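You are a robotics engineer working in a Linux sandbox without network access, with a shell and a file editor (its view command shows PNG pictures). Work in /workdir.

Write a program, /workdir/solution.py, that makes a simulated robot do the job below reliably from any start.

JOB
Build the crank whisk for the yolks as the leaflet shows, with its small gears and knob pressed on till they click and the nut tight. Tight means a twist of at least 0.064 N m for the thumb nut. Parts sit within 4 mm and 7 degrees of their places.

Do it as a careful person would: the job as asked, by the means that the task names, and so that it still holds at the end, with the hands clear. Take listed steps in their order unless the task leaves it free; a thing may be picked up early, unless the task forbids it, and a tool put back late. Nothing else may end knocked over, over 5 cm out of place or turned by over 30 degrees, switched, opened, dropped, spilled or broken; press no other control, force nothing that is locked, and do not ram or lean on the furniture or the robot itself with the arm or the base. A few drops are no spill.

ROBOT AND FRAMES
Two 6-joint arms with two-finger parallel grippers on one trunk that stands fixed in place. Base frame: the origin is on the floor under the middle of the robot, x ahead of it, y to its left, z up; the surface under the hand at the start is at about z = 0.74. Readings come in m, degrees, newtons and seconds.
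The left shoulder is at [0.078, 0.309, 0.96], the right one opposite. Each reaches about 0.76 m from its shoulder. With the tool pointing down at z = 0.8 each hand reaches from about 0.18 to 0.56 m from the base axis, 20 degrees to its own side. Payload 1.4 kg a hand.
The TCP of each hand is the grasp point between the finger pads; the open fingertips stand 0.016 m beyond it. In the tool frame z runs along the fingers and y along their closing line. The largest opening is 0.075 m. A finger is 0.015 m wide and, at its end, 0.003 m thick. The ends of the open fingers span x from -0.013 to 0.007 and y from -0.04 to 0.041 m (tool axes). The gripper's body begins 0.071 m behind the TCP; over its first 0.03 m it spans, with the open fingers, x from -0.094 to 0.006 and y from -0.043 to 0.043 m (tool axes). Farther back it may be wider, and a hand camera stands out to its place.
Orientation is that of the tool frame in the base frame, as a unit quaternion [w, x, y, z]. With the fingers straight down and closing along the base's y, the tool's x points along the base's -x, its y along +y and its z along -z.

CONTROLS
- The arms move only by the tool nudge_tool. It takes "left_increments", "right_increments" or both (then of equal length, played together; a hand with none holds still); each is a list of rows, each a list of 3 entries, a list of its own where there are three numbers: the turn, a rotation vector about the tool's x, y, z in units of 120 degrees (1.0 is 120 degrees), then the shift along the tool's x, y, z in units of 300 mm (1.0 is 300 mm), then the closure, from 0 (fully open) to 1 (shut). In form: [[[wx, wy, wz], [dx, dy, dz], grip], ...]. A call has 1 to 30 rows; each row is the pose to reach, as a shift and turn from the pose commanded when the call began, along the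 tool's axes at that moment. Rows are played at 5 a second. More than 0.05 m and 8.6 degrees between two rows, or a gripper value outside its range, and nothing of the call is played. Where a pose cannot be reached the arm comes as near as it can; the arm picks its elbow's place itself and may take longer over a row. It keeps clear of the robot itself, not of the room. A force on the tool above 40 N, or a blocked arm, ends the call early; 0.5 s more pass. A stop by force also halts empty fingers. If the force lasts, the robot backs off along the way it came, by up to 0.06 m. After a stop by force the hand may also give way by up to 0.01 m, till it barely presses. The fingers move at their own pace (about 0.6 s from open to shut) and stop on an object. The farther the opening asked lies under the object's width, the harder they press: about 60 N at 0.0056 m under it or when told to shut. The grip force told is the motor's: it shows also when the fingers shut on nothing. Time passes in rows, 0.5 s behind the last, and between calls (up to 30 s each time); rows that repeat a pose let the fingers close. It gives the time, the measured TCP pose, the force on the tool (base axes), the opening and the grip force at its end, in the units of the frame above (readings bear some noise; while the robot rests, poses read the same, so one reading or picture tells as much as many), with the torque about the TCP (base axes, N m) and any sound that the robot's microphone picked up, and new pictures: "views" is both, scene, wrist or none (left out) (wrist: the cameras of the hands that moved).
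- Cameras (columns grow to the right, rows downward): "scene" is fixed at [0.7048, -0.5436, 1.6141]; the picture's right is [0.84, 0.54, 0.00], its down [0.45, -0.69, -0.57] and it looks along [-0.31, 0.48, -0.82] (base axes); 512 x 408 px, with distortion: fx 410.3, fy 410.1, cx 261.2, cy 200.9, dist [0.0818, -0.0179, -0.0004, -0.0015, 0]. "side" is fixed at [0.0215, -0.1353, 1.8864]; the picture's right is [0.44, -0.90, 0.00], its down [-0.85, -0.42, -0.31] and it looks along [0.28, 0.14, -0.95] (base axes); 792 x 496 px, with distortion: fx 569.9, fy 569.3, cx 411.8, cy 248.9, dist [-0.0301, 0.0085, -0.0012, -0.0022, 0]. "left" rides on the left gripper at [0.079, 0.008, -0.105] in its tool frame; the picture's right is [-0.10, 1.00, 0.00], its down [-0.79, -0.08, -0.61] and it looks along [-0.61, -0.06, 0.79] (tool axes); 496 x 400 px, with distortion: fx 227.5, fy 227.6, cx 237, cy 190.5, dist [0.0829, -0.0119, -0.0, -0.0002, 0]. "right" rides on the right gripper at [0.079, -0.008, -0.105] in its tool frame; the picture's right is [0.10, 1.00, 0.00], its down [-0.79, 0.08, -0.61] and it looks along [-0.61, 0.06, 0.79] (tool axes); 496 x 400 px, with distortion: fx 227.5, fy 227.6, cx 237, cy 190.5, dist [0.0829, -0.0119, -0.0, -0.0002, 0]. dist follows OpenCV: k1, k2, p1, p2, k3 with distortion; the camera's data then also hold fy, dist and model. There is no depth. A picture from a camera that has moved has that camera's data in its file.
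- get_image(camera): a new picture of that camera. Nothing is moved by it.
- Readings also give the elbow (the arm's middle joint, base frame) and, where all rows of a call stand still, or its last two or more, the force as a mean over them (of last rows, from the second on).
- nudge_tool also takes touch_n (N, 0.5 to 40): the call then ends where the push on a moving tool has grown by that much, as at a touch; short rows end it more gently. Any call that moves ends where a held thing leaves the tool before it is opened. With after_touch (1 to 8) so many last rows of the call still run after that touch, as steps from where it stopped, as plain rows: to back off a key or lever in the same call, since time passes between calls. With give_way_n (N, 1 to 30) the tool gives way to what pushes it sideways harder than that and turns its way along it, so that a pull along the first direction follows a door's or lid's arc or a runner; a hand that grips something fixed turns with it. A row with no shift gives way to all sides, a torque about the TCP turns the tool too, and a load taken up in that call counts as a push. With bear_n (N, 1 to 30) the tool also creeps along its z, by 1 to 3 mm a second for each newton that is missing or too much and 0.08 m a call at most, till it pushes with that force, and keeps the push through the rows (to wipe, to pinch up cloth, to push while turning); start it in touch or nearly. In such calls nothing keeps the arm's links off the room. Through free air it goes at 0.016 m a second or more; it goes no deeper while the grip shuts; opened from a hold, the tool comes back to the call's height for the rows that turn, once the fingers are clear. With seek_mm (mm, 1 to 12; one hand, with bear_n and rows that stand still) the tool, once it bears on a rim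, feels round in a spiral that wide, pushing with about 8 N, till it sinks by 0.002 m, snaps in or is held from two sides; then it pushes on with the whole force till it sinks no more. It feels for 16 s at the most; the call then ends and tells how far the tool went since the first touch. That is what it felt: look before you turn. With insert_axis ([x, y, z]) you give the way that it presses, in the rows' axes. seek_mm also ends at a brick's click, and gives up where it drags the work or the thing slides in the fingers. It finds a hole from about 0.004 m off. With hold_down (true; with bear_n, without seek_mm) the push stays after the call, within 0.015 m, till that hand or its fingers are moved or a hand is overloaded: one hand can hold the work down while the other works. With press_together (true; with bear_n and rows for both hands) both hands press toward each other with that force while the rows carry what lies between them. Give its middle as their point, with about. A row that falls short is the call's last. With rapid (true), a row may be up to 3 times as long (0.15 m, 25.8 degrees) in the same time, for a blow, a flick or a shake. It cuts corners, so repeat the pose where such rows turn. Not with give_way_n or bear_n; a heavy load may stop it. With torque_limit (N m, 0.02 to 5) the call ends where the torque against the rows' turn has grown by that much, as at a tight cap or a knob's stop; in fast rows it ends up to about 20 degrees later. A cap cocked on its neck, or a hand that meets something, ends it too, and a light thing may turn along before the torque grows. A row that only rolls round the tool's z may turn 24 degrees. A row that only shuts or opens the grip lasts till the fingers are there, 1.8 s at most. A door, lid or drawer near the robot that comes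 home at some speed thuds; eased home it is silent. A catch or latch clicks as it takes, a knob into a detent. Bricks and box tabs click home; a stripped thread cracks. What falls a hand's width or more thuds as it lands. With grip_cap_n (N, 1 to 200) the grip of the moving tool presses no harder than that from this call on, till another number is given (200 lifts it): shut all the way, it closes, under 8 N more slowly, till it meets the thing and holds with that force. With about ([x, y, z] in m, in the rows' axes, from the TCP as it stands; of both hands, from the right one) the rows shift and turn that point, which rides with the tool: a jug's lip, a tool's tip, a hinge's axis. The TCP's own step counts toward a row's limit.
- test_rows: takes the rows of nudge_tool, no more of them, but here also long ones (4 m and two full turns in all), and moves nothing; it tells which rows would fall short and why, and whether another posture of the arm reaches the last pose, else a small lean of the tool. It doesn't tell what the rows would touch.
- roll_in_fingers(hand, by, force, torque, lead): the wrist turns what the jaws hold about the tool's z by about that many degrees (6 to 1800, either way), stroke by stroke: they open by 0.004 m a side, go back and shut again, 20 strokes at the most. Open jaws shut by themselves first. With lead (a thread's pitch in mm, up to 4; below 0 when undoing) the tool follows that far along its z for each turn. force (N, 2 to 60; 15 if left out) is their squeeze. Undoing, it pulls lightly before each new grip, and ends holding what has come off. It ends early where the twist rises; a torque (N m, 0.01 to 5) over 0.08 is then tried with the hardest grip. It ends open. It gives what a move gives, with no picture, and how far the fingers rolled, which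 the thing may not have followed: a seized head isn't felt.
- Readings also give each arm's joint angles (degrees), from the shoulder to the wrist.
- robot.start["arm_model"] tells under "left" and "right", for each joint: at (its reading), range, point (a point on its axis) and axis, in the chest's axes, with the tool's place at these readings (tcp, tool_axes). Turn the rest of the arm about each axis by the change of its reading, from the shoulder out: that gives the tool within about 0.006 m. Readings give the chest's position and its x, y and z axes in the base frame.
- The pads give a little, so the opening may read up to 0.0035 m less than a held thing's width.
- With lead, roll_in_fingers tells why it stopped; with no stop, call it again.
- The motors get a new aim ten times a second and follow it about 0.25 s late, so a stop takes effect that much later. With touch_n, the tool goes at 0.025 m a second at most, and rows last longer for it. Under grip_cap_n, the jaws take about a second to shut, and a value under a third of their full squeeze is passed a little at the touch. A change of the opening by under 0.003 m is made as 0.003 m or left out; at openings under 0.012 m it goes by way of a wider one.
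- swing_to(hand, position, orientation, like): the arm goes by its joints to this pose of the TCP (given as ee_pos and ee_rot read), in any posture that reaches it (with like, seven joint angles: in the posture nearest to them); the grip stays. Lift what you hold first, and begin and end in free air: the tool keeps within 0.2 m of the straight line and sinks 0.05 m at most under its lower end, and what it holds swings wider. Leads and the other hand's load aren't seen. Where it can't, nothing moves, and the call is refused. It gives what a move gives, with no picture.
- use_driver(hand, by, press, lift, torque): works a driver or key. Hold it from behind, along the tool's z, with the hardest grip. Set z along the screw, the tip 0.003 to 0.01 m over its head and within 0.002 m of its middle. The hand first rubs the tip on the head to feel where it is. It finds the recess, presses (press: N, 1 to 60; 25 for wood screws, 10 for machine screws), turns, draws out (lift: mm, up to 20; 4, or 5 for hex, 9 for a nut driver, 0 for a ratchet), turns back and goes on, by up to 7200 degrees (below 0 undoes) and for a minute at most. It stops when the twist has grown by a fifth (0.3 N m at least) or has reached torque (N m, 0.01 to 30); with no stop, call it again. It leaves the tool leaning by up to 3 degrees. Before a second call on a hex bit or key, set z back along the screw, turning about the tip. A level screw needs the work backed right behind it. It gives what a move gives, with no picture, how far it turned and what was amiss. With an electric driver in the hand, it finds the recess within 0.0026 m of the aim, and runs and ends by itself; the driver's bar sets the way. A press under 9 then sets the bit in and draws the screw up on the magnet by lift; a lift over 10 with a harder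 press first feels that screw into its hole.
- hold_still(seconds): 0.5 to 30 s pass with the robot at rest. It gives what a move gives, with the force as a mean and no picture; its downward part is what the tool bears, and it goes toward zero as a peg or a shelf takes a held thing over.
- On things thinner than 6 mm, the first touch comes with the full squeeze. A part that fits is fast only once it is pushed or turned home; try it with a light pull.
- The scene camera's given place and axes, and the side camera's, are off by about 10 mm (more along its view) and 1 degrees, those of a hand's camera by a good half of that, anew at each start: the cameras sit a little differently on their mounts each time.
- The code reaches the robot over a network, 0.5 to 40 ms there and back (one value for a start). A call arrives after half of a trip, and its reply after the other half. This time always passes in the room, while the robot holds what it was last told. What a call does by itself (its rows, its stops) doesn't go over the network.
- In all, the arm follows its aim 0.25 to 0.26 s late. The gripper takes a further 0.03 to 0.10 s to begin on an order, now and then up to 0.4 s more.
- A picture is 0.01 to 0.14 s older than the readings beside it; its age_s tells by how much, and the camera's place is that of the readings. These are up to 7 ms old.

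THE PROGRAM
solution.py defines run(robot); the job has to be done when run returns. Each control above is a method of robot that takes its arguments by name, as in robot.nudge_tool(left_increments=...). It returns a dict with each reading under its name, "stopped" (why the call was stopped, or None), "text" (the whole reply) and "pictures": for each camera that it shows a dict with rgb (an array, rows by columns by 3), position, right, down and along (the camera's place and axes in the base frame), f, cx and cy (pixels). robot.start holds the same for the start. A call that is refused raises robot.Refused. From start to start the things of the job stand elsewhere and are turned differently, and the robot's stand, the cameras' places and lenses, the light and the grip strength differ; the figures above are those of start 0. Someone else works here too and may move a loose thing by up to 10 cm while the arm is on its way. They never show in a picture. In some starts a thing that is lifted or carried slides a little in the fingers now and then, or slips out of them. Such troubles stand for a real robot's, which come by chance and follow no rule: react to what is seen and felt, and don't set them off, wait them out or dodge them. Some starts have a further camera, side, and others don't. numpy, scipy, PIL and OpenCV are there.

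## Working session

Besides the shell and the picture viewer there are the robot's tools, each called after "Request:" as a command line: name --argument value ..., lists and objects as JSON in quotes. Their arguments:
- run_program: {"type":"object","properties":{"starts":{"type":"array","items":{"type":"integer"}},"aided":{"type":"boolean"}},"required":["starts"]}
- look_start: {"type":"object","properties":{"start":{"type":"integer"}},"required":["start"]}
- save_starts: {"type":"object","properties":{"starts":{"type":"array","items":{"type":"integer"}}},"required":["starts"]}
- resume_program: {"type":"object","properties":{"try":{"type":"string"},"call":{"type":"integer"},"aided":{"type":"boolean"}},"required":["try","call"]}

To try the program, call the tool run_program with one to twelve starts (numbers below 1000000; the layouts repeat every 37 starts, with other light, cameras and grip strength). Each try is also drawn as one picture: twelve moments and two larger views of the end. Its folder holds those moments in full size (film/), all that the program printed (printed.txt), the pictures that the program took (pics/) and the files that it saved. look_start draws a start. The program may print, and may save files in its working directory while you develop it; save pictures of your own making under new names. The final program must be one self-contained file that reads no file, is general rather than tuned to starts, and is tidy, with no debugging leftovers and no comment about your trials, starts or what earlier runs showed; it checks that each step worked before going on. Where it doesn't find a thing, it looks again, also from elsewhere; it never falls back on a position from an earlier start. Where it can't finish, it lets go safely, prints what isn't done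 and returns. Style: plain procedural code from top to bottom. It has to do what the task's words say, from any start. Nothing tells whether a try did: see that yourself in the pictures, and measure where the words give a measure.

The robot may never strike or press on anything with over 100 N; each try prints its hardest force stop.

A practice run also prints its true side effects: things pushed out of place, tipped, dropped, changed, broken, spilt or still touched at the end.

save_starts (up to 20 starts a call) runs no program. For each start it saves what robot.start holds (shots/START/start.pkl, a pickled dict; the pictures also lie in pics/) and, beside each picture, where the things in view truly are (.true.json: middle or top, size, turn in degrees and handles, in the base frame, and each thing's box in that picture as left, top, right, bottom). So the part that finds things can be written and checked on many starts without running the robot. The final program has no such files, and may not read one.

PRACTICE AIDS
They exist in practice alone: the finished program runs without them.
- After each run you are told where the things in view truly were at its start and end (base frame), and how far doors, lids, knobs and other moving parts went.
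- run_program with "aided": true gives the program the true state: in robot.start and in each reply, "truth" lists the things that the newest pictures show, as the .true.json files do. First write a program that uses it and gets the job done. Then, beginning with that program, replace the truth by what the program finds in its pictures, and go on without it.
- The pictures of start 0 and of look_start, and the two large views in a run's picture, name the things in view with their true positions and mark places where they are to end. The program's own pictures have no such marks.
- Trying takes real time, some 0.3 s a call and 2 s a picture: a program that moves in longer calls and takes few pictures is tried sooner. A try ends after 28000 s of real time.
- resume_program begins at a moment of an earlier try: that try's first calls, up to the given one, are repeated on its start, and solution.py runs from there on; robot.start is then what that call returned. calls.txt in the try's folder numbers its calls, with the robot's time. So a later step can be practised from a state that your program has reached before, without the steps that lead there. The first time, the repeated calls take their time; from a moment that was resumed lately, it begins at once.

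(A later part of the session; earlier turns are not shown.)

```bash
cd /workdir; ls; wc -l src/*.py
```

```text
B
L
__pycache__
ba0.py
ba1.py
ba2.py
ba3.py
build.sh
ck.txt
dev.py
dims.py
ed.py
ev.py
final.sh
kin0.py
meas.py
mont.py
nutlog.py
pics
pl.py
runs
shots
solution.py
src
start0
survey_design.py
t.py
t2.py
tmp
tr.py
   333 src/a_arm.py
   240 src/b_calib.py
    40 src/base.py
   256 src/c_fit.py
    99 src/d_parts.py
   184 src/e_space.py
    22 src/exp10.py
    23 src/exp11.py
    49 src/exp2.py
    53 src/exp3.py
    54 src/exp4.py
    13 src/exp5.py
     3 src/exp6.py
    33 src/exp7.py
    44 src/exp8.py
    22 src/exp9.py
    30 src/exp_cal.py
    13 src/exp_move.py
   303 src/f_find.py
   194 src/g_look.py
   254 src/h_grip.py
   231 src/i_carry.py
   163 src/j_seat.py
   244 src/k_fit.py
   172 src/m_job.py
    77 src/zdev.py
  3149 total
```

```bash
cd /workdir; cat src/a_arm.py src/e_space.py
```

```text
import numpy as np
import cv2
from scipy.ndimage import gaussian_filter1d
from scipy.sparse import csr_matrix
from scipy.sparse.csgraph import dijkstra
from scipy.spatial import cKDTree
from scipy.spatial.transform import Rotation

TABLE = 0.74
SIDE = {"left": 1.0, "right": -1.0}
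OTHER = {"left": "right", "right": "left"}
UP = np.array([0.0, 0.0, 1.0])
DOWN = np.diag([-1.0, 1.0, -1.0])

# The arm with its upper arm upright and the tool pointing down.
JOINT_AXES = np.array([[0, 0, 1], [0, 1, 0], [0, 1, 0], [0, 1, 0], [1, 0, 0], [0, 0, 1]], float)
JOINT_POINTS = np.array([[0.06, 0, 0.96], [0.08, 0, 0.96], [0.08, 0, 1.224],
                         [0.325, 0, 1.284], [0.325, 0, 1.21], [0.325, 0, 1.21]])
TCP_HOME = np.array([0.281, 0, 1.0437])
JOINT_LOW = np.radians([-140, -80, -68, -172, -80, -114])
JOINT_HIGH = np.radians([140, 110, 78, -10, 80, 114])
LINK_MASSES = np.array([0, 1.5, 1.0, 0.45, 0.4, 0.7])
LINK_CENTRES = np.array([[0.06, 0, 0.94], [0.08, 0, 1.09], [0.2, 0, 1.27],
                         [0.36, 0, 1.25], [0.325, 0, 1.2], [0.325, 0, 1.12]])
FRICTION = np.radians([0.07, 0.35, 0.12, 0.13, 0.13, 0.13])
STIFFNESS = np.array([80, 80, 80, 10, 10, 10])
PLAY = np.radians([0.115, 0, 0, 0, 0, 0.035])
WRIST_PLAY = np.radians([0, 0, 0, 0.125, 0.1, 0])

# What separates the true arm from its readings: base shift and turn, joint offsets,
# camera shift and turn, sag per newton metre of joints 2 to 5, and a factor on the play.
ERROR_MEAN = np.r_[0, 0, 0, np.radians([0, -1, 0]), np.radians([0, 0.3, 0.3, 0, 0, 0]), np.zeros(6),
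                   np.radians([0.037, 0.03, 0.33, 0.35]), 1.0]
ERROR_SPREAD = np.r_[0.012, 0.012, 0.003, np.radians([0.5, 0.5, 0.5]), np.radians([0.5, 0.5, 0.5, 3, 2, 1.5]),
                     0.006, 0.006, 0.006, np.radians([0.8, 0.8, 0.8]),
                     np.radians([0.008, 0.02, 0.08, 0.1]), 0.15]

WORLD = {}
ARMS = {}


class Trouble(Exception):
    """A step did not go as planned."""


class Lost(Trouble):
    """The whisk does not show in its place."""


def unit(v):
    return np.asarray(v, float) / np.linalg.norm(v, axis=-1, keepdims=True)


def turn(v):
    """Rotation matrices of rotation vectors."""
    return Rotation.from_rotvec(v).as_matrix()


def turn_vector(R):
    return Rotation.from_matrix(R).as_rotvec()


def frame(R=np.eye(3), p=(0, 0, 0)):
    R = np.asarray(R)
    M = np.zeros(R.shape[:-2] + (4, 4))
    M[..., :3, :3], M[..., :3, 3], M[..., 3, 3] = R, p, 1
    return M


def inverse(M):
    R = np.swapaxes(M[..., :3, :3], -1, -2)
    return frame(R, -(R @ M[..., :3, 3:])[..., 0])


def place(M, points):
    return np.asarray(points) @ M[:3, :3].T + M[:3, 3]


def shifted(M, d):
    return frame(M[..., :3, :3], M[..., :3, 3] + d)


def yaw_turn(degrees):
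    return turn(UP * np.radians(degrees))


def heading(v):
    return np.degrees(np.arctan2(v[1], v[0]))


def wrap(degrees):
    return (degrees + 180) % 360 - 180


def angle_between(a, b):
    return np.degrees(np.arccos(np.clip(unit(a) @ unit(b), -1, 1)))


def tool_turn(yaw, pitch=0.0, roll=0.0):
    """Tool pointing down, leaning by pitch toward the heading yaw, with its camera behind it."""
    return Rotation.from_euler("ZYX", [yaw, -pitch, roll], degrees=True).as_matrix() @ DOWN


def between(A, B, share):
    w = turn_vector(A[:3, :3].T @ B[:3, :3])
    return frame(A[:3, :3] @ turn(w * share), A[:3, 3] + (B[:3, 3] - A[:3, 3]) * share)


def nudged(M, twist):
    """Poses shifted by the first half of a twist and turned in place by its second half."""
    return frame(turn(twist[..., 3:]) @ M[..., :3, :3], M[..., :3, 3] + twist[..., :3])


def twist_between(A, B):
    return np.concatenate([B[..., :3, 3] - A[..., :3, 3],
                           turn_vector(B[..., :3, :3] @ np.swapaxes(A[..., :3, :3], -1, -2))], -1)


def shoulder(hand):
    return np.array([0.06, 0.3 * SIDE[hand], 0.96])


def link_frames(hand, q):
    q = np.asarray(q)
    M, links = frame(p=(0, 0.3 * SIDE[hand], 0)), []
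    for j in range(6):
        R = turn(q[..., j, None] * JOINT_AXES[j])
        M = M @ frame(R, JOINT_POINTS[j] - R @ JOINT_POINTS[j])
        links.append(M)
    return links


def forward(hand, q):
    return link_frames(hand, q)[-1] @ frame(DOWN, TCP_HOME)


def backward(hand, M):
    """Joint angles for a read pose; beyond reach, the elbow's angle runs past its limit."""
    R = M[..., :3, :3]
    W = M[..., :3, 3] - 0.1663 * R[..., 2] - 0.044 * R[..., 0] - shoulder(hand)
    q1 = np.arctan2(W[..., 1], W[..., 0])
    Q = turn(-q1[..., None] * UP) @ R @ DOWN
    lean = np.arctan2(Q[..., 0, 2], Q[..., 2, 2])
    q5 = -np.arcsin(np.clip(Q[..., 1, 2], -1, 1))
    q6 = np.arctan2(Q[..., 1, 0], Q[..., 1, 1])
    r = np.hypot(W[..., 0], W[..., 1]) - 0.02 + 0.074 * np.sin(lean)
    z = W[..., 2] + 0.074 * np.cos(lean)
    a, b, d = 0.264, np.hypot(0.245, 0.06), np.hypot(r, z)
    q2 = np.arctan2(r, z) - np.arccos(np.clip((a * a + d * d - b * b) / (2 * a * d), -1, 1))
    q3 = np.pi / 2 + np.arctan2(0.06, 0.245) - np.arccos(np.clip((a * a + b * b - d * d) / (2 * a * b), -1, 1))
    return np.stack([q1, q2, q3, lean - q2 - q3, q5, q6], -1)


def gravity_torques(hand, q):
    links = link_frames(hand, q)
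    moment, mass, torques = 0.0, 0.0, []
    for j in range(5, -1, -1):
        R, p = links[j][..., :3, :3], links[j][..., :3, 3]
        moment = moment + LINK_MASSES[j] * (R @ LINK_CENTRES[j] + p)
        mass += LINK_MASSES[j]
        lever = moment - mass * (R @ JOINT_POINTS[j] + p)
        torques.append((np.cross(lever, -9.81 * UP) * (R @ JOINT_AXES[j])).sum(-1))
    return np.stack(torques[::-1], -1)


def true_tool(hand, q, play=0.0, errors=None):
    """Where the tool truly is when the motors read q."""
    e = ARMS[hand]["errors"] if errors is None else errors
    torques = gravity_torques(hand, q)
    q = q + e[6:12] + np.r_[0, e[18:22], 0] * torques + WRIST_PLAY * np.tanh(torques / 0.05) + e[22] * play
    R = turn(e[3:6])
    return frame(R, shoulder(hand) - R @ shoulder(hand) + e[:3]) @ forward(hand, q)


def camera_mount(hand, errors=None):
    e = np.zeros(23) if errors is None else errors
    R = Rotation.from_euler("ZYZ", [-174.4 * SIDE[hand], 37.727, -90.035], degrees=True).as_matrix()
    return frame(R, (0.0792, 0.0077 * SIDE[hand], -0.10477)) @ frame(turn(e[15:18]), e[12:15])


def joints_for(hand, M, play=0.0):
    """The motor angles that truly bring the tool to M (one pose or a stack of them)."""
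    aim = M
    for _ in range(3):
        q = backward(hand, aim)
        aim = forward(hand, q) @ inverse(true_tool(hand, q, play)) @ M
    return backward(hand, aim)


def tool(hand):
    arm = ARMS[hand]
    return true_tool(hand, arm["q"], arm["play"])


def camera_frame(picture):
    u, _, v = np.linalg.svd(np.array([picture["right"], picture["down"], picture["along"]]).T)
    return frame(u @ v, picture["position"])


def read_joints(hand, reply):
    picture = reply["pictures"].get(hand)
    if picture is not None:
        return backward(hand, camera_frame(picture) @ inverse(camera_mount(hand)))
    w, x, y, z = reply[hand + "_ee_rot"]
    return backward(hand, frame(Rotation.from_quat([x, y, z, w]).as_matrix(), reply[hand + "_ee_pos"]))


def listen(reply):
    if "snap" in reply["text"] or "click" in reply["text"]:
        WORLD["clicked"] = True


def take_readings(reply, hand, via=()):
    """Note a reply for the hand that moved; via are the joint angles that it passed."""
    arm = ARMS[hand]
    q = read_joints(hand, reply)
    way = [arm["q"]] + [v + (q - via[-1]) for v in via[:-1]] + [q]
    for a, b in zip(way, way[1:]):
        arm["play"] = np.clip(arm["play"] - (b - a), -PLAY, PLAY)
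    arm.update(q=q, gap=reply[hand + "_finger_gap"], squeeze=reply[hand + "_finger_force"],
               twist=reply[hand + "_wrist_torque"][2])
    WORLD["reply"] = reply
    listen(reply)


def begin(robot):
    WORLD.update(robot=robot, reply=robot.start, things=[], doubted=[], undone=[], sweeps=0, floor=TABLE,
                 table=(0.3, -0.35, 0.55), random=np.random.default_rng(0))
    for hand in SIDE:
        q = read_joints(hand, robot.start)
        ARMS[hand] = dict(q=q, aim=q.copy(), play=np.zeros(6), sag=np.zeros(6), errors=ERROR_MEAN.copy(),
                          grip=0.0, held=None)
        take_readings(robot.start, hand)


def grip_for(gap):
    return float(np.clip(1 - gap / 0.075, 0, 1))


def play_rows(hand, aims, grips, **options):
    """Send motor aims as the rows of one call."""
    arm = ARMS[hand]
    steps = inverse(forward(hand, arm["aim"])) @ forward(hand, np.array(aims))
    rows = [[(np.degrees(turn_vector(D[:3, :3])) / 120).tolist(), (D[:3, 3] / 0.3).tolist(), float(g)]
            for D, g in zip(steps, grips)]
    reply = WORLD["robot"].nudge_tool(**{hand + "_increments": rows}, **options)
    take_readings(reply, hand, [] if reply["stopped"] else list(aims))
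    arm["aim"], arm["grip"] = np.array(aims[-1]), float(grips[-1])
    if reply["stopped"] or "out of reach" in reply["text"]:
        arm["aim"] = arm["q"].copy()
    if "out of reach" in reply["text"]: note("REACH", hand, np.degrees(arm["q"]).round(), body_room(hand, arm["q"]), arms_apart(hand, arm["q"]), np.degrees(aims[-1]).round())  #dev
    return reply


def jacobian(hand, q, point):
    """How each joint shifts a point of the tool and turns the tool, as columns."""
    links = link_frames(hand, q)
    axes = np.array([M[:3, :3] @ axis for M, axis in zip(links, JOINT_AXES)])
    pivots = np.array([place(M, p) for M, p in zip(links, JOINT_POINTS)])
    return np.c_[np.cross(axes, point - pivots), axes].T


def load_lead(hand, q):
    """How far the motors must aim beyond a posture to bear what the hand holds."""
    arm = ARMS[hand]
    if arm["held"] is None:
        return np.zeros(6)
    kind = arm["held"]["kind"]
    middle = spot_of(kind, forward(hand, q) @ arm["hold"])
    return 9.81 * HANDLING[kind]["mass"] * jacobian(hand, q, middle)[2] / STIFFNESS


def row_count(hand, a, b, speed):
    """Rows needed between two postures at a speed in metres per row."""
    poses = forward(hand, np.linspace(a, b, 21))
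    steps = twist_between(poses[:-1], poses[1:])
    shift, angle = np.linalg.norm(steps[:, :3], axis=1).max(), np.degrees(np.linalg.norm(steps[:, 3:], axis=1).max())
    return int(np.ceil(max(1, 20 * shift / speed, 20 * angle / min(7.0, 400 * speed))))


def drive(hand, way, extra=0.0, free=True, grip=None, rest=1, **options):
    """Pass joint angles row by row, leading each joint by its friction, its play and its sag.

    extra is added to the aims, to push. After a move in free air the sag is reckoned anew.
    """
    arm = ARMS[hand]
    play, last, aims = arm["play"], arm["q"], []
    lead = np.clip(arm["aim"] - arm["q"] - arm["sag"] - load_lead(hand, last), -FRICTION, FRICTION)
    for row in way:
        change = row - play - last
        moving = np.abs(change) > np.radians(0.02)
        play = np.where(moving, -PLAY * np.sign(change), play)
        lead = np.where(moving, FRICTION * np.sign(change), lead)
        last = np.where(moving, row - play, last)
        aims.append(last + lead + arm["sag"] + load_lead(hand, last))
    aims = list(np.array(aims) + extra)
    aims = list(np.linspace(arm["aim"], aims[0], row_count(hand, arm["aim"], aims[0], 0.045) + 1)[1:-1]) + aims
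    aims += [aims[-1]] * rest
    for part in np.array_split(aims, (len(aims) + 23) // 24):
        reply = play_rows(hand, part, [arm["grip"] if grip is None else grip] * len(part), **options)
        if reply["stopped"] or "out of reach" in reply["text"]:
            return reply
    if free and arm["held"] is not None: weigh(hand, last)  #dev
    if free and np.linalg.norm((forward(hand, last) - forward(hand, arm["q"]))[:3, 3]) < 0.008:
        arm["sag"] = arm["sag"] + 0.5 * (last - arm["q"])
    return reply


def swing(hand, postures, speed=0.035, **options):
    """Go by the joints through postures, easing into the last one."""
    way = [ARMS[hand]["q"]]
    for q in np.reshape(postures, (-1, 6)):
        way += list(np.linspace(way[-1], q, row_count(hand, way[-1], q, speed) + 1)[1:])
    ease = [way[-1] + (way[-2] - way[-1]) * share for share in (0.4, 0.1, 0)]
    return drive(hand, way[1:-1] + ease, **options)


def move(hand, goal, speed=0.012, **options):
    """Go in a straight line to a true tool pose, easing in."""
    here = tool(hand)
    count = row_count(hand, ARMS[hand]["q"], joints_for(hand, goal), speed)
    shares = np.r_[1:count, count - 0.4, count - 0.1, count] / count
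    return drive(hand, joints_for(hand, np.array([between(here, goal, s) for s in shares])), **options)


def set_grip(hand, grip, **options):
    return play_rows(hand, [ARMS[hand]["aim"]] * 3, [grip] * 3, **options)


def shut_on(hand, width, **options):
    """Shut the fingers on something of a known width, slowly till they have met it."""
    grips = [grip_for(gap) for gap in width + np.array([0.006, 0.0025, -0.001, -0.0045]) if gap > 0.012] + [1.0] * 3
    return play_rows(hand, [ARMS[hand]["aim"]] * len(grips), grips, **options)


def finger_balls():
    """Balls that fill a finger: x, outward from the pad, z and radius."""
    z, back, thick = FINGER_SECTIONS[::-1].T
    balls, at = [], 0.0144
    while at > -0.06:
        r = np.interp(at, z, thick) / 2
        first = np.interp(at, z, back) + min(r, 0.001)
        balls += [(x, r, at, r) for x in np.linspace(first, 0.0065 - r, 2 + int((0.0065 - r - first) / max(1.5 * r, 0.003)))]
        at -= max(1.3 * r, 0.003)
    return np.array(balls + [(-0.088, y, -0.062, 0.008) for y in (0.006, 0.018)])


FINGER_BALLS = finger_balls()
HAND_BALLS = np.array([(x, y, -78, 16) for x in (-78, -55, -32, -9) for y in (-44, -22, 0, 22, 44)]
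                      + [(-44, 0, z, 35) for z in (-105, -135, -166)]
                      + [(x, 0, -122, 10) for x in (0, 15, 30, 45, 60)]
                      + [(86 + 0.79 * a, y, 0.61 * a - 114, 14) for a in (-11, 0, 11) for y in (-17, 0, 17)]) / 1000
# Balls along the links: the joint that carries each, its place in the upright arm, and its radius.
ARM_BALLS = [(1, (0.08, 0, z), 0.05) for z in (1.03, 1.1, 1.17, 1.224)] \
    + [(2, (x, 0, 1.284), 0.045) for x in (0.08, 0.125, 0.175, 0.225, 0.275, 0.325)] \
    + [(3, (0.33, 0, 1.24), 0.048), (3, (0.389, 0, 1.214), 0.048)]
BULK_BALLS = np.array([(-6, 0, -5, 30), (-25, 0, -40, 52), (-44, 0, -75, 68), (-44, 0, -125, 42), (-44, 0, -166, 42),
                       (30, 0, -122, 28), (86, 0, -114, 36)]) / 1000
JOINT_REACH = np.array([0.4, 0.4, 0.35, 0.25, 0.2, 0.13])
PARK = np.radians([40, -20, 15, -17, 0, 40])


def mirrored(hand, q):
    side = SIDE[hand]
    return q * (side, 1, 1, 1, side, side)


def hand_balls(gap):
    fingers = [FINGER_BALLS * (1, side, 1, 1) + (0, side * gap / 2, 0, 0) for side in (-1, 1)]
    return np.concatenate(fingers + [HAND_BALLS])


def arm_balls(hand, q):
    """Centres of the links' balls for a stack of postures, and their radii."""
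    links = link_frames(hand, q)
    centres = [links[j][..., :3, :3] @ at + links[j][..., :3, 3] for j, at, _ in ARM_BALLS]
    return np.stack(centres, -2), np.array([r for _, _, r in ARM_BALLS])


def bulk_balls(hand, q):
    """A few large balls round a whole arm and what it holds."""
    arm, balls = ARMS[hand], BULK_BALLS
    if arm["held"] is not None:
        points = skin_points(arm["held"]["kind"], arm["hold"], 30)
        balls = np.r_[balls, np.c_[points, np.full(len(points), 0.008)]]
    centres, radii = arm_balls(hand, q)
    M = forward(hand, q)
    ends = balls[:, :3] @ np.swapaxes(M[..., :3, :3], -1, -2) + M[..., None, :3, 3]
    return np.concatenate([centres, ends], -2), np.r_[radii, balls[:, 3]]


def obstacles(*but):
    """A search tree of the surfaces of all known things but these and the held ones."""
    but = [id(thing) for thing in but + tuple(arm["held"] for arm in ARMS.values())]
    things = [thing for thing in WORLD["things"] if id(thing) not in but]
    key = b"".join(thing["pose"].tobytes() for thing in things)
    trees = WORLD.setdefault("trees", {})
    if key not in trees:
        if len(trees) > 5:
            trees.clear()
        points = [place(thing["pose"], SKINS[thing["kind"]]) for thing in things]
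        trees[key] = cKDTree(np.concatenate(points + [np.zeros((1, 3))]), balanced_tree=False, compact_nodes=False)
    return trees[key]


def ball_room(centres, radii, tree, most):
    """The least gap, up to most, between each set of balls and the table, the wall, its shelf and the things."""
    radii, z, wall = 1.15 * radii, centres[..., 2], WORLD["table"][2] - 0.015 - centres[..., 1]
    gaps = np.min([z - WORLD["floor"], wall, 1.32 + 0.6 * wall - z], 0) - radii
    least = np.minimum(gaps.min(-1), most)
    for low, high in ((0.015, 0.06), (0.005, 0.015), (-1, 0.005)):
        sets, group = np.flatnonzero(least > -0.001), (radii > low) & (radii <= high)
        if group.any() and len(sets):
            gaps = tree.query(centres[sets][:, group], distance_upper_bound=radii[group].max() + most)[0] - radii[group]
            least[sets] = np.minimum(least[sets], gaps.min(-1))
    return least


def hand_room(poses, balls, tree, most=0.012):
    return ball_room(balls[:, :3] @ np.swapaxes(poses[:, :3, :3], 1, 2) + poses[:, None, :3, 3], balls[:, 3], tree, most)


def body_room(hand, q):
    """The gap between a hand and the robot's own stand and upper arm, beyond what the robot keeps free itself."""
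    M, balls = forward(hand, q), np.r_[HAND_BALLS, [(-0.006, y, -0.003, 0.019) for y in (-0.025, 0.025)]]
    centres = balls[:, :3] @ np.swapaxes(M[..., :3, :3], -1, -2) + M[..., None, :3, 3]
    stand = np.linalg.norm(np.maximum(np.abs(centres - (0, 0, 0.6)) - (0.165, 0.42, 0.25), 0), axis=-1) - 0.005
    upper = np.linalg.norm(centres[..., None, :] - arm_balls(hand, q)[0][..., None, :4, :], axis=-1).min(-1) - 0.07
    base = np.linalg.norm(centres - shoulder(hand) + 0.02 * UP, axis=-1) - 0.08
    return (np.min([stand, upper, base], 0) - balls[:, 3]).min(-1)


def arms_apart(hand, q, other=None):
    """The gap between an arm in each of some postures and the other arm."""
    a, ra = bulk_balls(hand, q)
    b, rb = bulk_balls(OTHER[hand], ARMS[OTHER[hand]]["q"] if other is None else other)
    return (np.linalg.norm(a[..., None, :] - b, axis=-1) - ra[:, None] - rb).min((-1, -2))


def posture_room(hand, q, most=0.03, other=True):
    """The free room round an arm and what it holds, in each of some postures."""
    arm, tree = ARMS[hand], obstacles()
    balls = hand_balls(arm["gap"])
    if arm["held"] is not None:
        skin = SKINS[arm["held"]["kind"]]
        skin = place(arm["hold"], skin[::max(1, len(skin) // 250)])
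        balls = np.r_[balls, np.c_[skin, np.zeros(len(skin))]]
    room = np.minimum(hand_room(true_tool(hand, q), balls, tree, most), ball_room(*arm_balls(hand, q), tree, most))
    room = np.where(body_room(hand, q) > 0, room, -1)
    return np.minimum(room, arms_apart(hand, q) - 0.005) if other else room


def joint_margin(q):
    """Degrees left to the nearest joint limit."""
    return np.degrees(np.minimum(q - JOINT_LOW, JOINT_HIGH - q).min(-1))


def rough_joints(hand, poses):
    """A quick guess at joints_for, for many poses."""
    e = ARMS[hand]["errors"]
    R = turn(e[3:6])
    return backward(hand, inverse(frame(R, shoulder(hand) - R @ shoulder(hand) + e[:3])) @ poses) - e[6:12]


def route(hand, goal):
    """Postures that lead an arm to goal with room to spare, or None. A load is kept over the table if it can be."""
    start = ARMS[hand]["q"]
    ends = np.array([start, goal])
    slack, tips = posture_room(hand, ends), forward(hand, ends)[:, :3, 3]
    random = WORLD["random"]
    raised = [q + np.radians([0, -lift, back, lift - back, 0, 0]) for q in (start, goal, (start + goal) / 2)
              for lift, back in ((6, 0), (14, 0), (14, 10), (28, 10), (40, 25))]
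    scattered = start + (goal - start) * random.random((40, 1)) + np.radians([0, -20, 0, 10, 0, 0] + random.normal(size=(40, 6)) * 18)
    nodes = np.clip(np.r_[raised, scattered, [mirrored(hand, PARK)]], JOINT_LOW + 0.05, JOINT_HIGH - 0.05)
    nodes = np.r_[ends, nodes[posture_room(hand, nodes) > 0.015]]
    lengths = np.linalg.norm((nodes[:, None] - nodes[None]) * JOINT_REACH, axis=-1) + 0.03
    if ARMS[hand]["held"] is not None:
        lengths += 0.4 * ~on_table(forward(hand, nodes)[:, :3, 3], 0.04)
    checked = set()
    for _ in range(400):
        total, before = dijkstra(lengths, indices=0, return_predecessors=True)
        if np.isinf(total[1]):
            return None
        path = [1]
        while path[-1]:
            path.append(before[path[-1]])
        for a, b in set(zip(path, path[1:])) - checked:
            q = np.linspace(nodes[a], nodes[b], 5 + int(np.linalg.norm((nodes[a] - nodes[b]) * JOINT_REACH) / 0.015))
            away = np.linalg.norm(forward(hand, q)[:, None, :3, 3] - tips, axis=-1)
            if (posture_room(hand, q) < np.minimum(0.028, (np.minimum(slack * 0.6, slack) - 0.001 + 0.2 * away).min(1))).any():
                lengths[a, b] = lengths[b, a] = np.inf
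                break
            checked.add((a, b))
        else:
            return nodes[path[-2::-1]]
    return None


def park(hand):
    """Bring an arm up and aside. False if it is there already or finds no way."""
    goal = mirrored(hand, PARK)
    return np.abs(ARMS[hand]["q"] - goal).max() > 0.1 and travel(hand, goal, False)


def travel(hand, goal, make_way=True, **options):
    """Bring an arm to a posture round all obstacles; the other arm makes way if it must. False if there is no way."""
    way = route(hand, goal) if arms_apart(hand, goal) > (0.05 if make_way else 0.01) else None
    if way is None and make_way:
        park(OTHER[hand])
        way = route(hand, goal)
    if way is None:
        return False
    reply = swing(hand, way, **options)
    if reply["stopped"]:
        raise Trouble(f"the {hand} arm was stopped on its way: {reply['stopped']}")
    miss = twist_between(forward(hand, ARMS[hand]["q"]), forward(hand, goal))
    return np.linalg.norm(miss[:3]) < 0.02 and np.linalg.norm(miss[3:]) < 0.07
```

```bash
cd /workdir; cat src/k_fit.py src/m_job.py
```

```text
def push_lead(hand, q, point, force):
    """How far the motors must aim beyond a posture to push down at a point with some force."""
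    return -force * jacobian(hand, q, point)[2] / STIFFNESS


def press(hand, poses, point, force):
    """Pass some tool poses while the push at a point of the tool goes over to a new force."""
    arm = ARMS[hand]
    postures = joints_for(hand, np.array(poses))
    aims = np.array([q + arm["sag"] + load_lead(hand, q) + push_lead(hand, q, place(pose, point), force)
                     for q, pose in zip(postures, poses)])
    ramp = np.linspace(arm["aim"], aims[0], max(3, row_count(hand, arm["aim"], aims[0], 0.012)) + 1)[1:]
    return play_rows(hand, np.r_[ramp, aims], [arm["grip"]] * (len(ramp) + len(aims)))


def sink(hand, goal, height, rest):
    """Lower the tool in short steps from a height over a pose, till it is at rest or sticks. Returns its height."""
    target = height
    while height > rest + 0.002 and target > max(height - 0.008, rest - 0.005):
        target -= 0.004
        if move(hand, shifted(goal, UP * target), 0.002, free=False)["stopped"]:
            raise Trouble(f"the {hand} hand was stopped: {WORLD['reply']['stopped']}")
        height = tool(hand)[2, 3] - goal[2, 3]
    note("  sink", 1000 * target, 1000 * height, 1000 * (tool(hand) - goal)[:2, 3])  #dev
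    return height


def insert(hand, base, seat, spread):
    """Lower the held part into its seat. Where it meets the rim, it is tried round about, spread far off;
    where it jams, it is rocked. Returns how many mm it stays too high."""
    arm, goal = ARMS[hand], seat_goal(hand, base, seat)
    spec, foot = HANDLING[arm["held"]["kind"]], arm["hold"][:3, 3]
    entry, rest = spec["entry"] / 1000, spec["rest"] / 1000
    height = sink(hand, goal, entry + 0.004, rest)
    for angle in (0, 120, 240, 60, 180, 300):
        if height < entry - 0.003:
            break
        aside = shifted(goal, yaw_turn(angle) @ (spread, 0, 0))
        settle(hand, shifted(aside, UP * (height + 0.003)), 0.001)
        height = sink(hand, aside, height + 0.003, max(rest, entry - 0.008))
        if height < entry - 0.003:
            goal = aside
            height = sink(hand, goal, height, rest)
    for force in (3, 4, 6):
        if height > rest + 0.002:
            ring = [shifted(goal, yaw_turn(angle) @ (0.001 * force, 0, height)) for angle in range(0, 720, 60)]
            press(hand, ring + [shifted(goal, UP * height)] * 2, foot, force)
            height = sink(hand, goal, tool(hand)[2, 3] - goal[2, 3], rest)
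    press(hand, [shifted(goal, UP * max(min(height, rest + 0.01), rest))], foot, 3)
    press(hand, [shifted(goal, UP * (tool(hand) - goal)[2, 3])], foot, 0.5)
    sight_seat(hand, base, 1)
    note("insert", "error", seat_error(arm["held"], base, seat))  #dev
    return seat_error(arm["held"], base, seat)[1] - spec["rest"]


def click_home(hand, point):
    """Push down ever harder at a point of the tool, till a click is heard."""
    here = tool(hand)
    for force in (8, 13, 17, 21, 25, 29, 33, 36):
        if WORLD["clicked"] or press(hand, [here] * 2, point, force)["stopped"]:
            break
        note("  press", force, 1000 * (tool(hand) - here)[:3, 3])  #dev
        if np.linalg.norm((tool(hand) - here)[:2, 3]) > 0.012:
            break
    press(hand, [here], point, 0)


def tip_poses(point):
    """Tool poses, more or less upright, with the tips of the shut fingers at a point."""
    turns = np.array([tool_turn(yaw, lean) for lean in (0, 10, 20, 35) for yaw in range(0, 360, 15)])
    return frame(turns, point - turns @ TIP)


def handiest(goals, *but):
    """The hand and the index of the tool pose that is best reached with shut fingers, the more upright the better."""
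    costs = np.array([pose_costs(hand, goals, 0.0, 0.03, obstacles(*but)) for hand in SIDE]) + 40 * (1 + goals[:, 2, 2])
    if np.isinf(costs).all():
        raise Trouble("no finger can reach the place to push")
    hand, index = np.unravel_index(costs.argmin(), costs.shape)
    return list(SIDE)[hand], index


def tamp(thing):
    """Press a part home from above, with the tips of shut fingers."""
    goals = tip_poses(place(thing["pose"], UP * SKINS[thing["kind"]][:, 2].max()))
    hand, best = handiest(goals, thing)
    set_grip(hand, 1.0)
    go_to(hand, shifted(goals[best], UP * 0.03))
    settle(hand, shifted(goals[best], UP * 0.005))
    lower(hand, goals[best], (0, -0.002), 0.002)
    click_home(hand, TIP)
    lift(hand, 0.04)


def twist_of(kind):
    """How many degrees the crank stands turned on the lid, or the lid on the bowl, from the way it belongs."""
    bowl, lid, crank = (built(name)[0] for name in ("bowl", "lid", "crank"))
    views = close_views(lid, 45)
    sight_base(lid, views)
    if kind == "crank":
        for _ in range(2):
            sight_base(crank, views)
        note("crank twist", heading((inverse(lid["pose"]) @ crank["pose"])[:2, 0]) - CRANK_TURN, nut_truth(True))  #dev
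        snap("crank twist", views, [("crank", crank["pose"]), ("lid", lid["pose"])])  #dev
        return heading((inverse(lid["pose"]) @ crank["pose"])[:2, 0]) - CRANK_TURN
    views, covers = close_views(bowl, 15), covers_near(bowl["pose"][:3, 3], bowl)
    bowl["pose"] = track_pose(SHAPES["bowl"], bowl["pose"], views, [1.5, 1.5, 0.5, 0.02, 0.02, 6], covers)
    note("lid twist", heading((inverse(bowl["pose"]) @ lid["pose"])[:2, 0]), shown("bowl", bowl["pose"], views, covers), nut_truth(True))  #dev
    snap("twist", views, [("bowl", bowl["pose"]), ("lid", lid["pose"])])  #dev
    return heading((inverse(bowl["pose"]) @ lid["pose"])[:2, 0])


def square(kind, levers, half_width):
    """Push the crank or the lid back where it has crept round, with shut fingers. levers are places along its x,
    just under the top of a handle of some half width."""
    bowl, thing = built("bowl")[0], built(kind)[0]
    reach, short = abs(levers[0][0]), 0.0
    for pushes in range(4):
        twist = twist_of(kind)
        if abs(twist) < 3 + pushes:
            return
        if pushes:
            short = short + twist if short * twist >= 0 else 0.0
        squared = thing["pose"] @ frame(yaw_turn(-twist))
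        way = -np.sign(twist * levers[0][0]) * squared[:3, 1]
        ends = np.concatenate([tip_poses(place(squared, lever)) for lever in levers])
        balls = hand_balls(0.0)
        for M in ends:
            centres = place(M, balls[:, :3]) - place(M, TIP)
            M[:3, 3] -= way * (half_width + (centres @ way + balls[:, 3])[centres[:, 2] < 0.0105].max())
        begins = shifted(ends, -way * (0.008 + 1.05 * reach * np.radians(abs(twist))))
        hand, best = handiest(begins)
        set_grip(hand, 1.0)
        go_to(hand, shifted(begins[best], UP * 0.03))
        if lower(hand, begins[best], (0.015, 0)):
            move(hand, shifted(ends[best], way * min(0.001 + reach * np.radians(abs(short)), 0.008)), 0.001, free=False)
            move(hand, between(ends[best], begins[best], 0.5), 0.002, free=False)
            unmoved = bowl["pose"]
            move_whisk(thing, squared)
            bowl["pose"] = unmoved
        lift(hand, 0.04)
    raise Trouble(f"the {kind} stands turned")


def spun(pose, axis, degrees, drop=0.0):
    """A pose turned clockwise about an upright axis, and lowered."""
    R = yaw_turn(-degrees)
    return frame(R, axis - R @ axis - UP * drop) @ pose


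def free_arc(hand, pose, axis):
    """How many degrees back and on the tool can turn about an upright axis."""
    ends = []
    for way in (-1, 1):
        poses = np.array([spun(pose, axis, way * angle, drop) for angle in range(5, 200, 5) for drop in (0, 0.007)])
        q = joints_for(hand, poses)
        free = (joint_margin(q) > 1) & (np.abs(q[:, 5]) < JOINT_HIGH[5] - 0.05) & (body_room(hand, q) > 0)
        free &= ball_room(*arm_balls(hand, q), obstacles(), 0.01) > 0.005
        ends.append(way * 5 * (np.cumprod(free).sum() // 2))
    return ends


def twist_felt(hand):
    """The torque against a clockwise turn, as a mean over some readings."""
    twists = []
    for _ in range(4):
        take_readings(WORLD["robot"].hold_still(seconds=0.5), hand)
        twists.append(ARMS[hand]["twist"])
    return np.mean(twists)


def angle_of(hand, start, near):
    """How many degrees the tool has turned clockwise from a pose, given about how many it is."""
    return near + wrap(heading(start[:2, 1]) - heading(tool(hand)[:2, 1]) - near)


def tighten(hand, start, axis, angles, drop, enough):
    """Bear down hard, so that the lid keeps still, and twist on through some angles till the torque is enough.
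    True if it got so. The twist is then taken off, without turning the nut back."""
    foot = ARMS[hand]["hold"][:3, 3]
    for angle in angles:
        press(hand, [spun(start, axis, angle, drop)], foot, 2.5 * NUT_PUSH)
        twist = twist_felt(hand)
        note("  tighten", angle, angle_of(hand, start, angle), twist, enough, nut_truth())  #dev
        if twist > enough:
            break
    press(hand, [spun(start, axis, angle_of(hand, start, angle), drop)], foot, 2.5 * NUT_PUSH)
    return twist > enough


def regrip(hand, poses):
    """Let the nut go, turn back through some poses, and take it again, softly at first."""
    arm = ARMS[hand]
    press(hand, poses[:1], arm["hold"][:3, 3], 0)
    set_grip(hand, grip_for(opening("nut")))
    drive(hand, joints_for(hand, np.array(poses)), free=False)
    settle(hand, poses[-1], 0.0008)
    shut_on(hand, HANDLING["nut"]["width"] / 1000, grip_cap_n=15)
    set_grip(hand, 1.0, grip_cap_n=200)
    if not still_held(hand):
        raise Trouble("the nut is no longer on its stud")


def screw_down(hand):
    """Turn the held nut stroke by stroke, pushing down to keep the whisk still. True once it is tight: it has met
    its stop, with NUT_TWIST more torque than it took while it ran freely."""
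    arm = ARMS[hand]
    foot = arm["hold"][:3, 3]
    park(OTHER[hand])
    start = tool(hand)
    axis = place(start, foot) * (1, 1, 0)
    first, last = free_arc(hand, start, axis)
    if last - first < 40:
        raise Trouble("there is no room to turn the nut")
    angle, turned, stops, tight, running = 0.0, 0.0, 0, False, [0.035]
    while not tight and turned < THREAD + 1080:
        drop = PITCH * min(turned, THREAD) / 360
        if angle > last - 4:
            regrip(hand, [spun(start, axis, a, drop) for a in np.r_[angle:first:-6, first]])
            angle = first
        press(hand, [spun(start, axis, angle, drop)], foot, NUT_PUSH)
        step = np.clip((THREAD - 30 - turned) / 24, 1, 6)
        turns = step * np.arange(1, 1 + np.clip((last - angle + 2) // step, 1, 24))
        poses = np.array([spun(start, axis, angle + t, PITCH * min(turned + t, THREAD) / 360) for t in turns])
        way = joints_for(hand, poses)
        push = np.array([push_lead(hand, q, place(M, foot), NUT_PUSH) for q, M in zip(way, poses)])
        stopped = drive(hand, way, push, free=False, rest=0, torque_limit=0.1)["stopped"]
        reached = angle + turns[-1]
        note("  turn", round(turned), round(angle), round(angle_of(hand, start, reached)), arm["twist"], round(1000 * (tool(hand) - start)[2, 3], 1), stopped, nut_truth())  #dev
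        if stopped or THREAD - 5 < turned + turns[-1] < THREAD + 60:
            stops += 1
            reached = angle_of(hand, start, reached)
            angles = np.arange(reached, max(min(reached + 9, last + 2), reached + 2.5), 0.6)
            enough = np.mean(running) + max(NUT_TWIST - 0.01 * max(stops - 7, 0), 0.075)
            tight = tighten(hand, start, axis, angles, PITCH * min(turned + reached - angle, THREAD) / 360, enough)
            reached = angle_of(hand, start, reached)
        elif turned + turns[-1] < THREAD - 90:
            stops, running = 0, running + [arm["twist"]]
        angle, turned = reached, turned + reached - angle
    press(hand, [spun(start, axis, angle, PITCH * min(turned, THREAD) / 360)], foot, 0)
    note("  screwed", turned, tight, arm["twist"], nut_truth())  #dev
    return tight


# The leaflet's steps: each part, the part that bears it, and its seat on that one.
STEPS = [("beater", "bowl", in_mm(*at, 7)) for at in SOCKETS] + [("lid", "bowl", in_mm(0, 0, 78))] \
    + [("small gear", "lid", in_mm(*at, 15.5)) for at in SOCKETS] \
    + [("drive gear", "lid", in_mm(*POST, 15)), ("cover", "lid", in_mm(0, 0, 15)),
       ("crank", "lid", in_mm(*POST, 51.5, CRANK_TURN)), ("nut", "lid", in_mm(*POST, 67.5)),
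       ("knob", "crank", in_mm(58.1, 0, 3.3))]
CLICKING = ("small gear", "knob")


def stand_bowl():
    """Find the bowl, and move it if it is not in a good place for the work. Beaters that stand in it ride along."""
    for _ in range(6):
        bowl = loose("bowl")
        views = inspect(bowl)
        if views:
            plan = plan_bowl(bowl) if not bowl.get("shifts") and WORLD["failures"] < 5 else None
            if plan is None:
                bowl["level"] = level_at(bowl["pose"][None, :3, 3])[0]
                for beater, (_, _, seat) in zip(built("beater"), STEPS):
                    beater.update(pose=bowl["pose"] @ seat, level=bowl["level"] + seat[2, 3])
                return
            hand, grasp, pose = plan
            if room_for(bowl, pose):
                pick(hand, bowl, grasp, views)
                put(hand, pose)
                bowl["shifts"] = 1
    raise Trouble("the bowl is not to be seen")


def give_up_place():
    """Count the bowl as loose again if it is still open and has got too far away to turn the nut in. True if so."""
    bowl = built("bowl")[0]
    post = place(bowl["pose"], np.r_[POST, 0] / 1000)
    if built("lid") or min(reach_of(hand, post) for hand in SIDE) < 0.445:
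        return False
    for beater in built("beater"):
        beater["pose"] = shifted(beater["pose"], -UP)
    del bowl["level"]
    bowl["shifts"] = 0
    return True


def seen_seated(thing, base, seat):
    """Whether close pictures show a part in its seat; it is looked at from new sides while they don't."""
    kind, solids = thing["kind"], SHAPES[thing["kind"]]
    for _ in range(3):
        views = close_views(thing, 35)
        sight_base(base, views)
        covers = covers_near(thing["pose"][:3, 3], thing)
        pose = hunt_pose(solids, thing["pose"], views, [1, 1, 1.5, 2, 2, 3], covers)
        pose = fit_pose(solids, pose, views, [2, 2, 2, 2, 2, 5], covers, (3, 2, 1.5))
        error = seat_error(dict(thing, pose=pose), base, seat)
        note("check", kind, shown(kind, pose, views, covers), error)  #dev
        snap("check " + kind, views, [(kind, pose), (base["kind"], base["pose"])])  #dev
        if shown(kind, pose, views, covers) > 0.5:
            thing["pose"] = pose
            if (np.abs(error) < (3.5, 3, 7, 6)).all():
                return True
    return False


def fit_part(kind, bearer, seat):
    """One step of the leaflet."""
    if not built("bowl"):
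        stand_bowl()
    base = built(bearer)[0]
    held = [hand for hand in SIDE if ARMS[hand]["held"] is not None]
    hand = held[0] if held else fetch(kind, base["pose"] @ seat)
    thing = ARMS[hand]["held"]
    line_up(hand, base, seat)
    checkpoint("over " + kind)  #dev
    WORLD["clicked"] = False
    for spread in (0.002, 0.0035):
        aim(hand, base, seat)
        if insert(hand, base, seat, spread) < 3:
            break
    else:
        raise Trouble(f"the {kind} does not go into its seat")
    if kind in CLICKING and angle_between(tool(hand)[:3, 2], -UP) < 38:
        click_home(hand, ARMS[hand]["hold"][:3, 3])
    done = screw_down(hand) if kind == "nut" else True
    let_go(hand)
    thing["level"] = base["level"] + seat[2, 3]
    lift(hand, 0.04)
    seated = seen_seated(thing, base, seat)
    for _ in range(2):
        if kind in CLICKING and not WORLD["clicked"]:
            tamp(thing)
            seated = seen_seated(thing, base, seat)
    if not seated or not done or (kind in CLICKING and not WORLD["clicked"]):
        WORLD["undone"].append(f"the {kind} may not be home")


def back_off(hand):
    """Lift a hand clear of what it may touch. If it has lost a part, returns its kind and where that was."""
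    arm, loss = ARMS[hand], None
    play_rows(hand, [arm["aim"]], [arm["grip"]])
    thing = arm["held"]
    if thing is not None and not still_held(hand):
        loss = thing["kind"], spot_of(thing["kind"], tool(hand) @ arm["hold"])
        let_go(hand)
        forget(thing)
    if posture_room(hand, arm["q"][None], other=False)[0] < 0.02:
        lift(hand, 0.05)
    return loss


def recover(trouble):
    """Get the hands free and clear after a step has gone wrong, and look for what was lost."""
    losses = [back_off(hand) for hand in SIDE]
    if isinstance(trouble, Lost) and (find_whisk() < 0.02 or not give_up_place()):
        return
    for hand in SIDE:
        if ARMS[hand]["held"] is not None:
            put_aside(hand)
    for loss in filter(None, losses):
        seek(*loss)
    if "place" in WORLD:
        recheck(WORLD.pop("place"), 0.03, age=60)


def attempt(step, *arguments):
    """Do a step, recovering and trying again where it goes wrong. False if it cannot be done."""
    trouble = None
    for WORLD["failures"] in range(12):
        try:
            if trouble is not None:
                recover(trouble)
            step(*arguments)
            return True
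        except Exception as error:
            trouble = error
            note("TROUBLE", error, [l.split(", in ")[-1] for l in traceback.format_exc().split("\n") if "File" in l])  #dev
            if not isinstance(error, Trouble): note("CRASH", traceback.format_exc())  #dev
    WORLD["undone"].append(str(trouble))
    return False


def finish():
    """Leave both hands empty and clear of the work."""
    for hand in SIDE:
        for set_free in (put_aside, put_aside, put_here):
            try:
                back_off(hand)
                if ARMS[hand]["held"] is not None:
                    set_free(hand)
                park(hand)
                break
            except Exception as error:
                WORLD["undone"].append(str(error))


def run(robot):
    robot = Counted(robot)  #dev
    begin(robot)
    steps = list(STEPS)
    if attempt(survey):
        steps = steps[max(len(built()) - 1, 0):]  #dev
        while steps and attempt(fit_part, *steps[0]):
            steps.pop(0)
            checkpoint("before " + (steps[0][0] if steps else "end"))  #dev
    if steps:
        WORLD["undone"].append("not fitted: " + ", ".join(step[0] for step in steps))
    else:
        attempt(square, "crank", [(0.0581, 0, 0.026)], 0.0124)
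        attempt(square, "lid", [(-0.118, 0, 0.014), (-0.1, 0, 0.014)], 0.0107)
    finish()
    for line in WORLD["undone"]:
        print("Not done:", line)
    judge()  #dev
```

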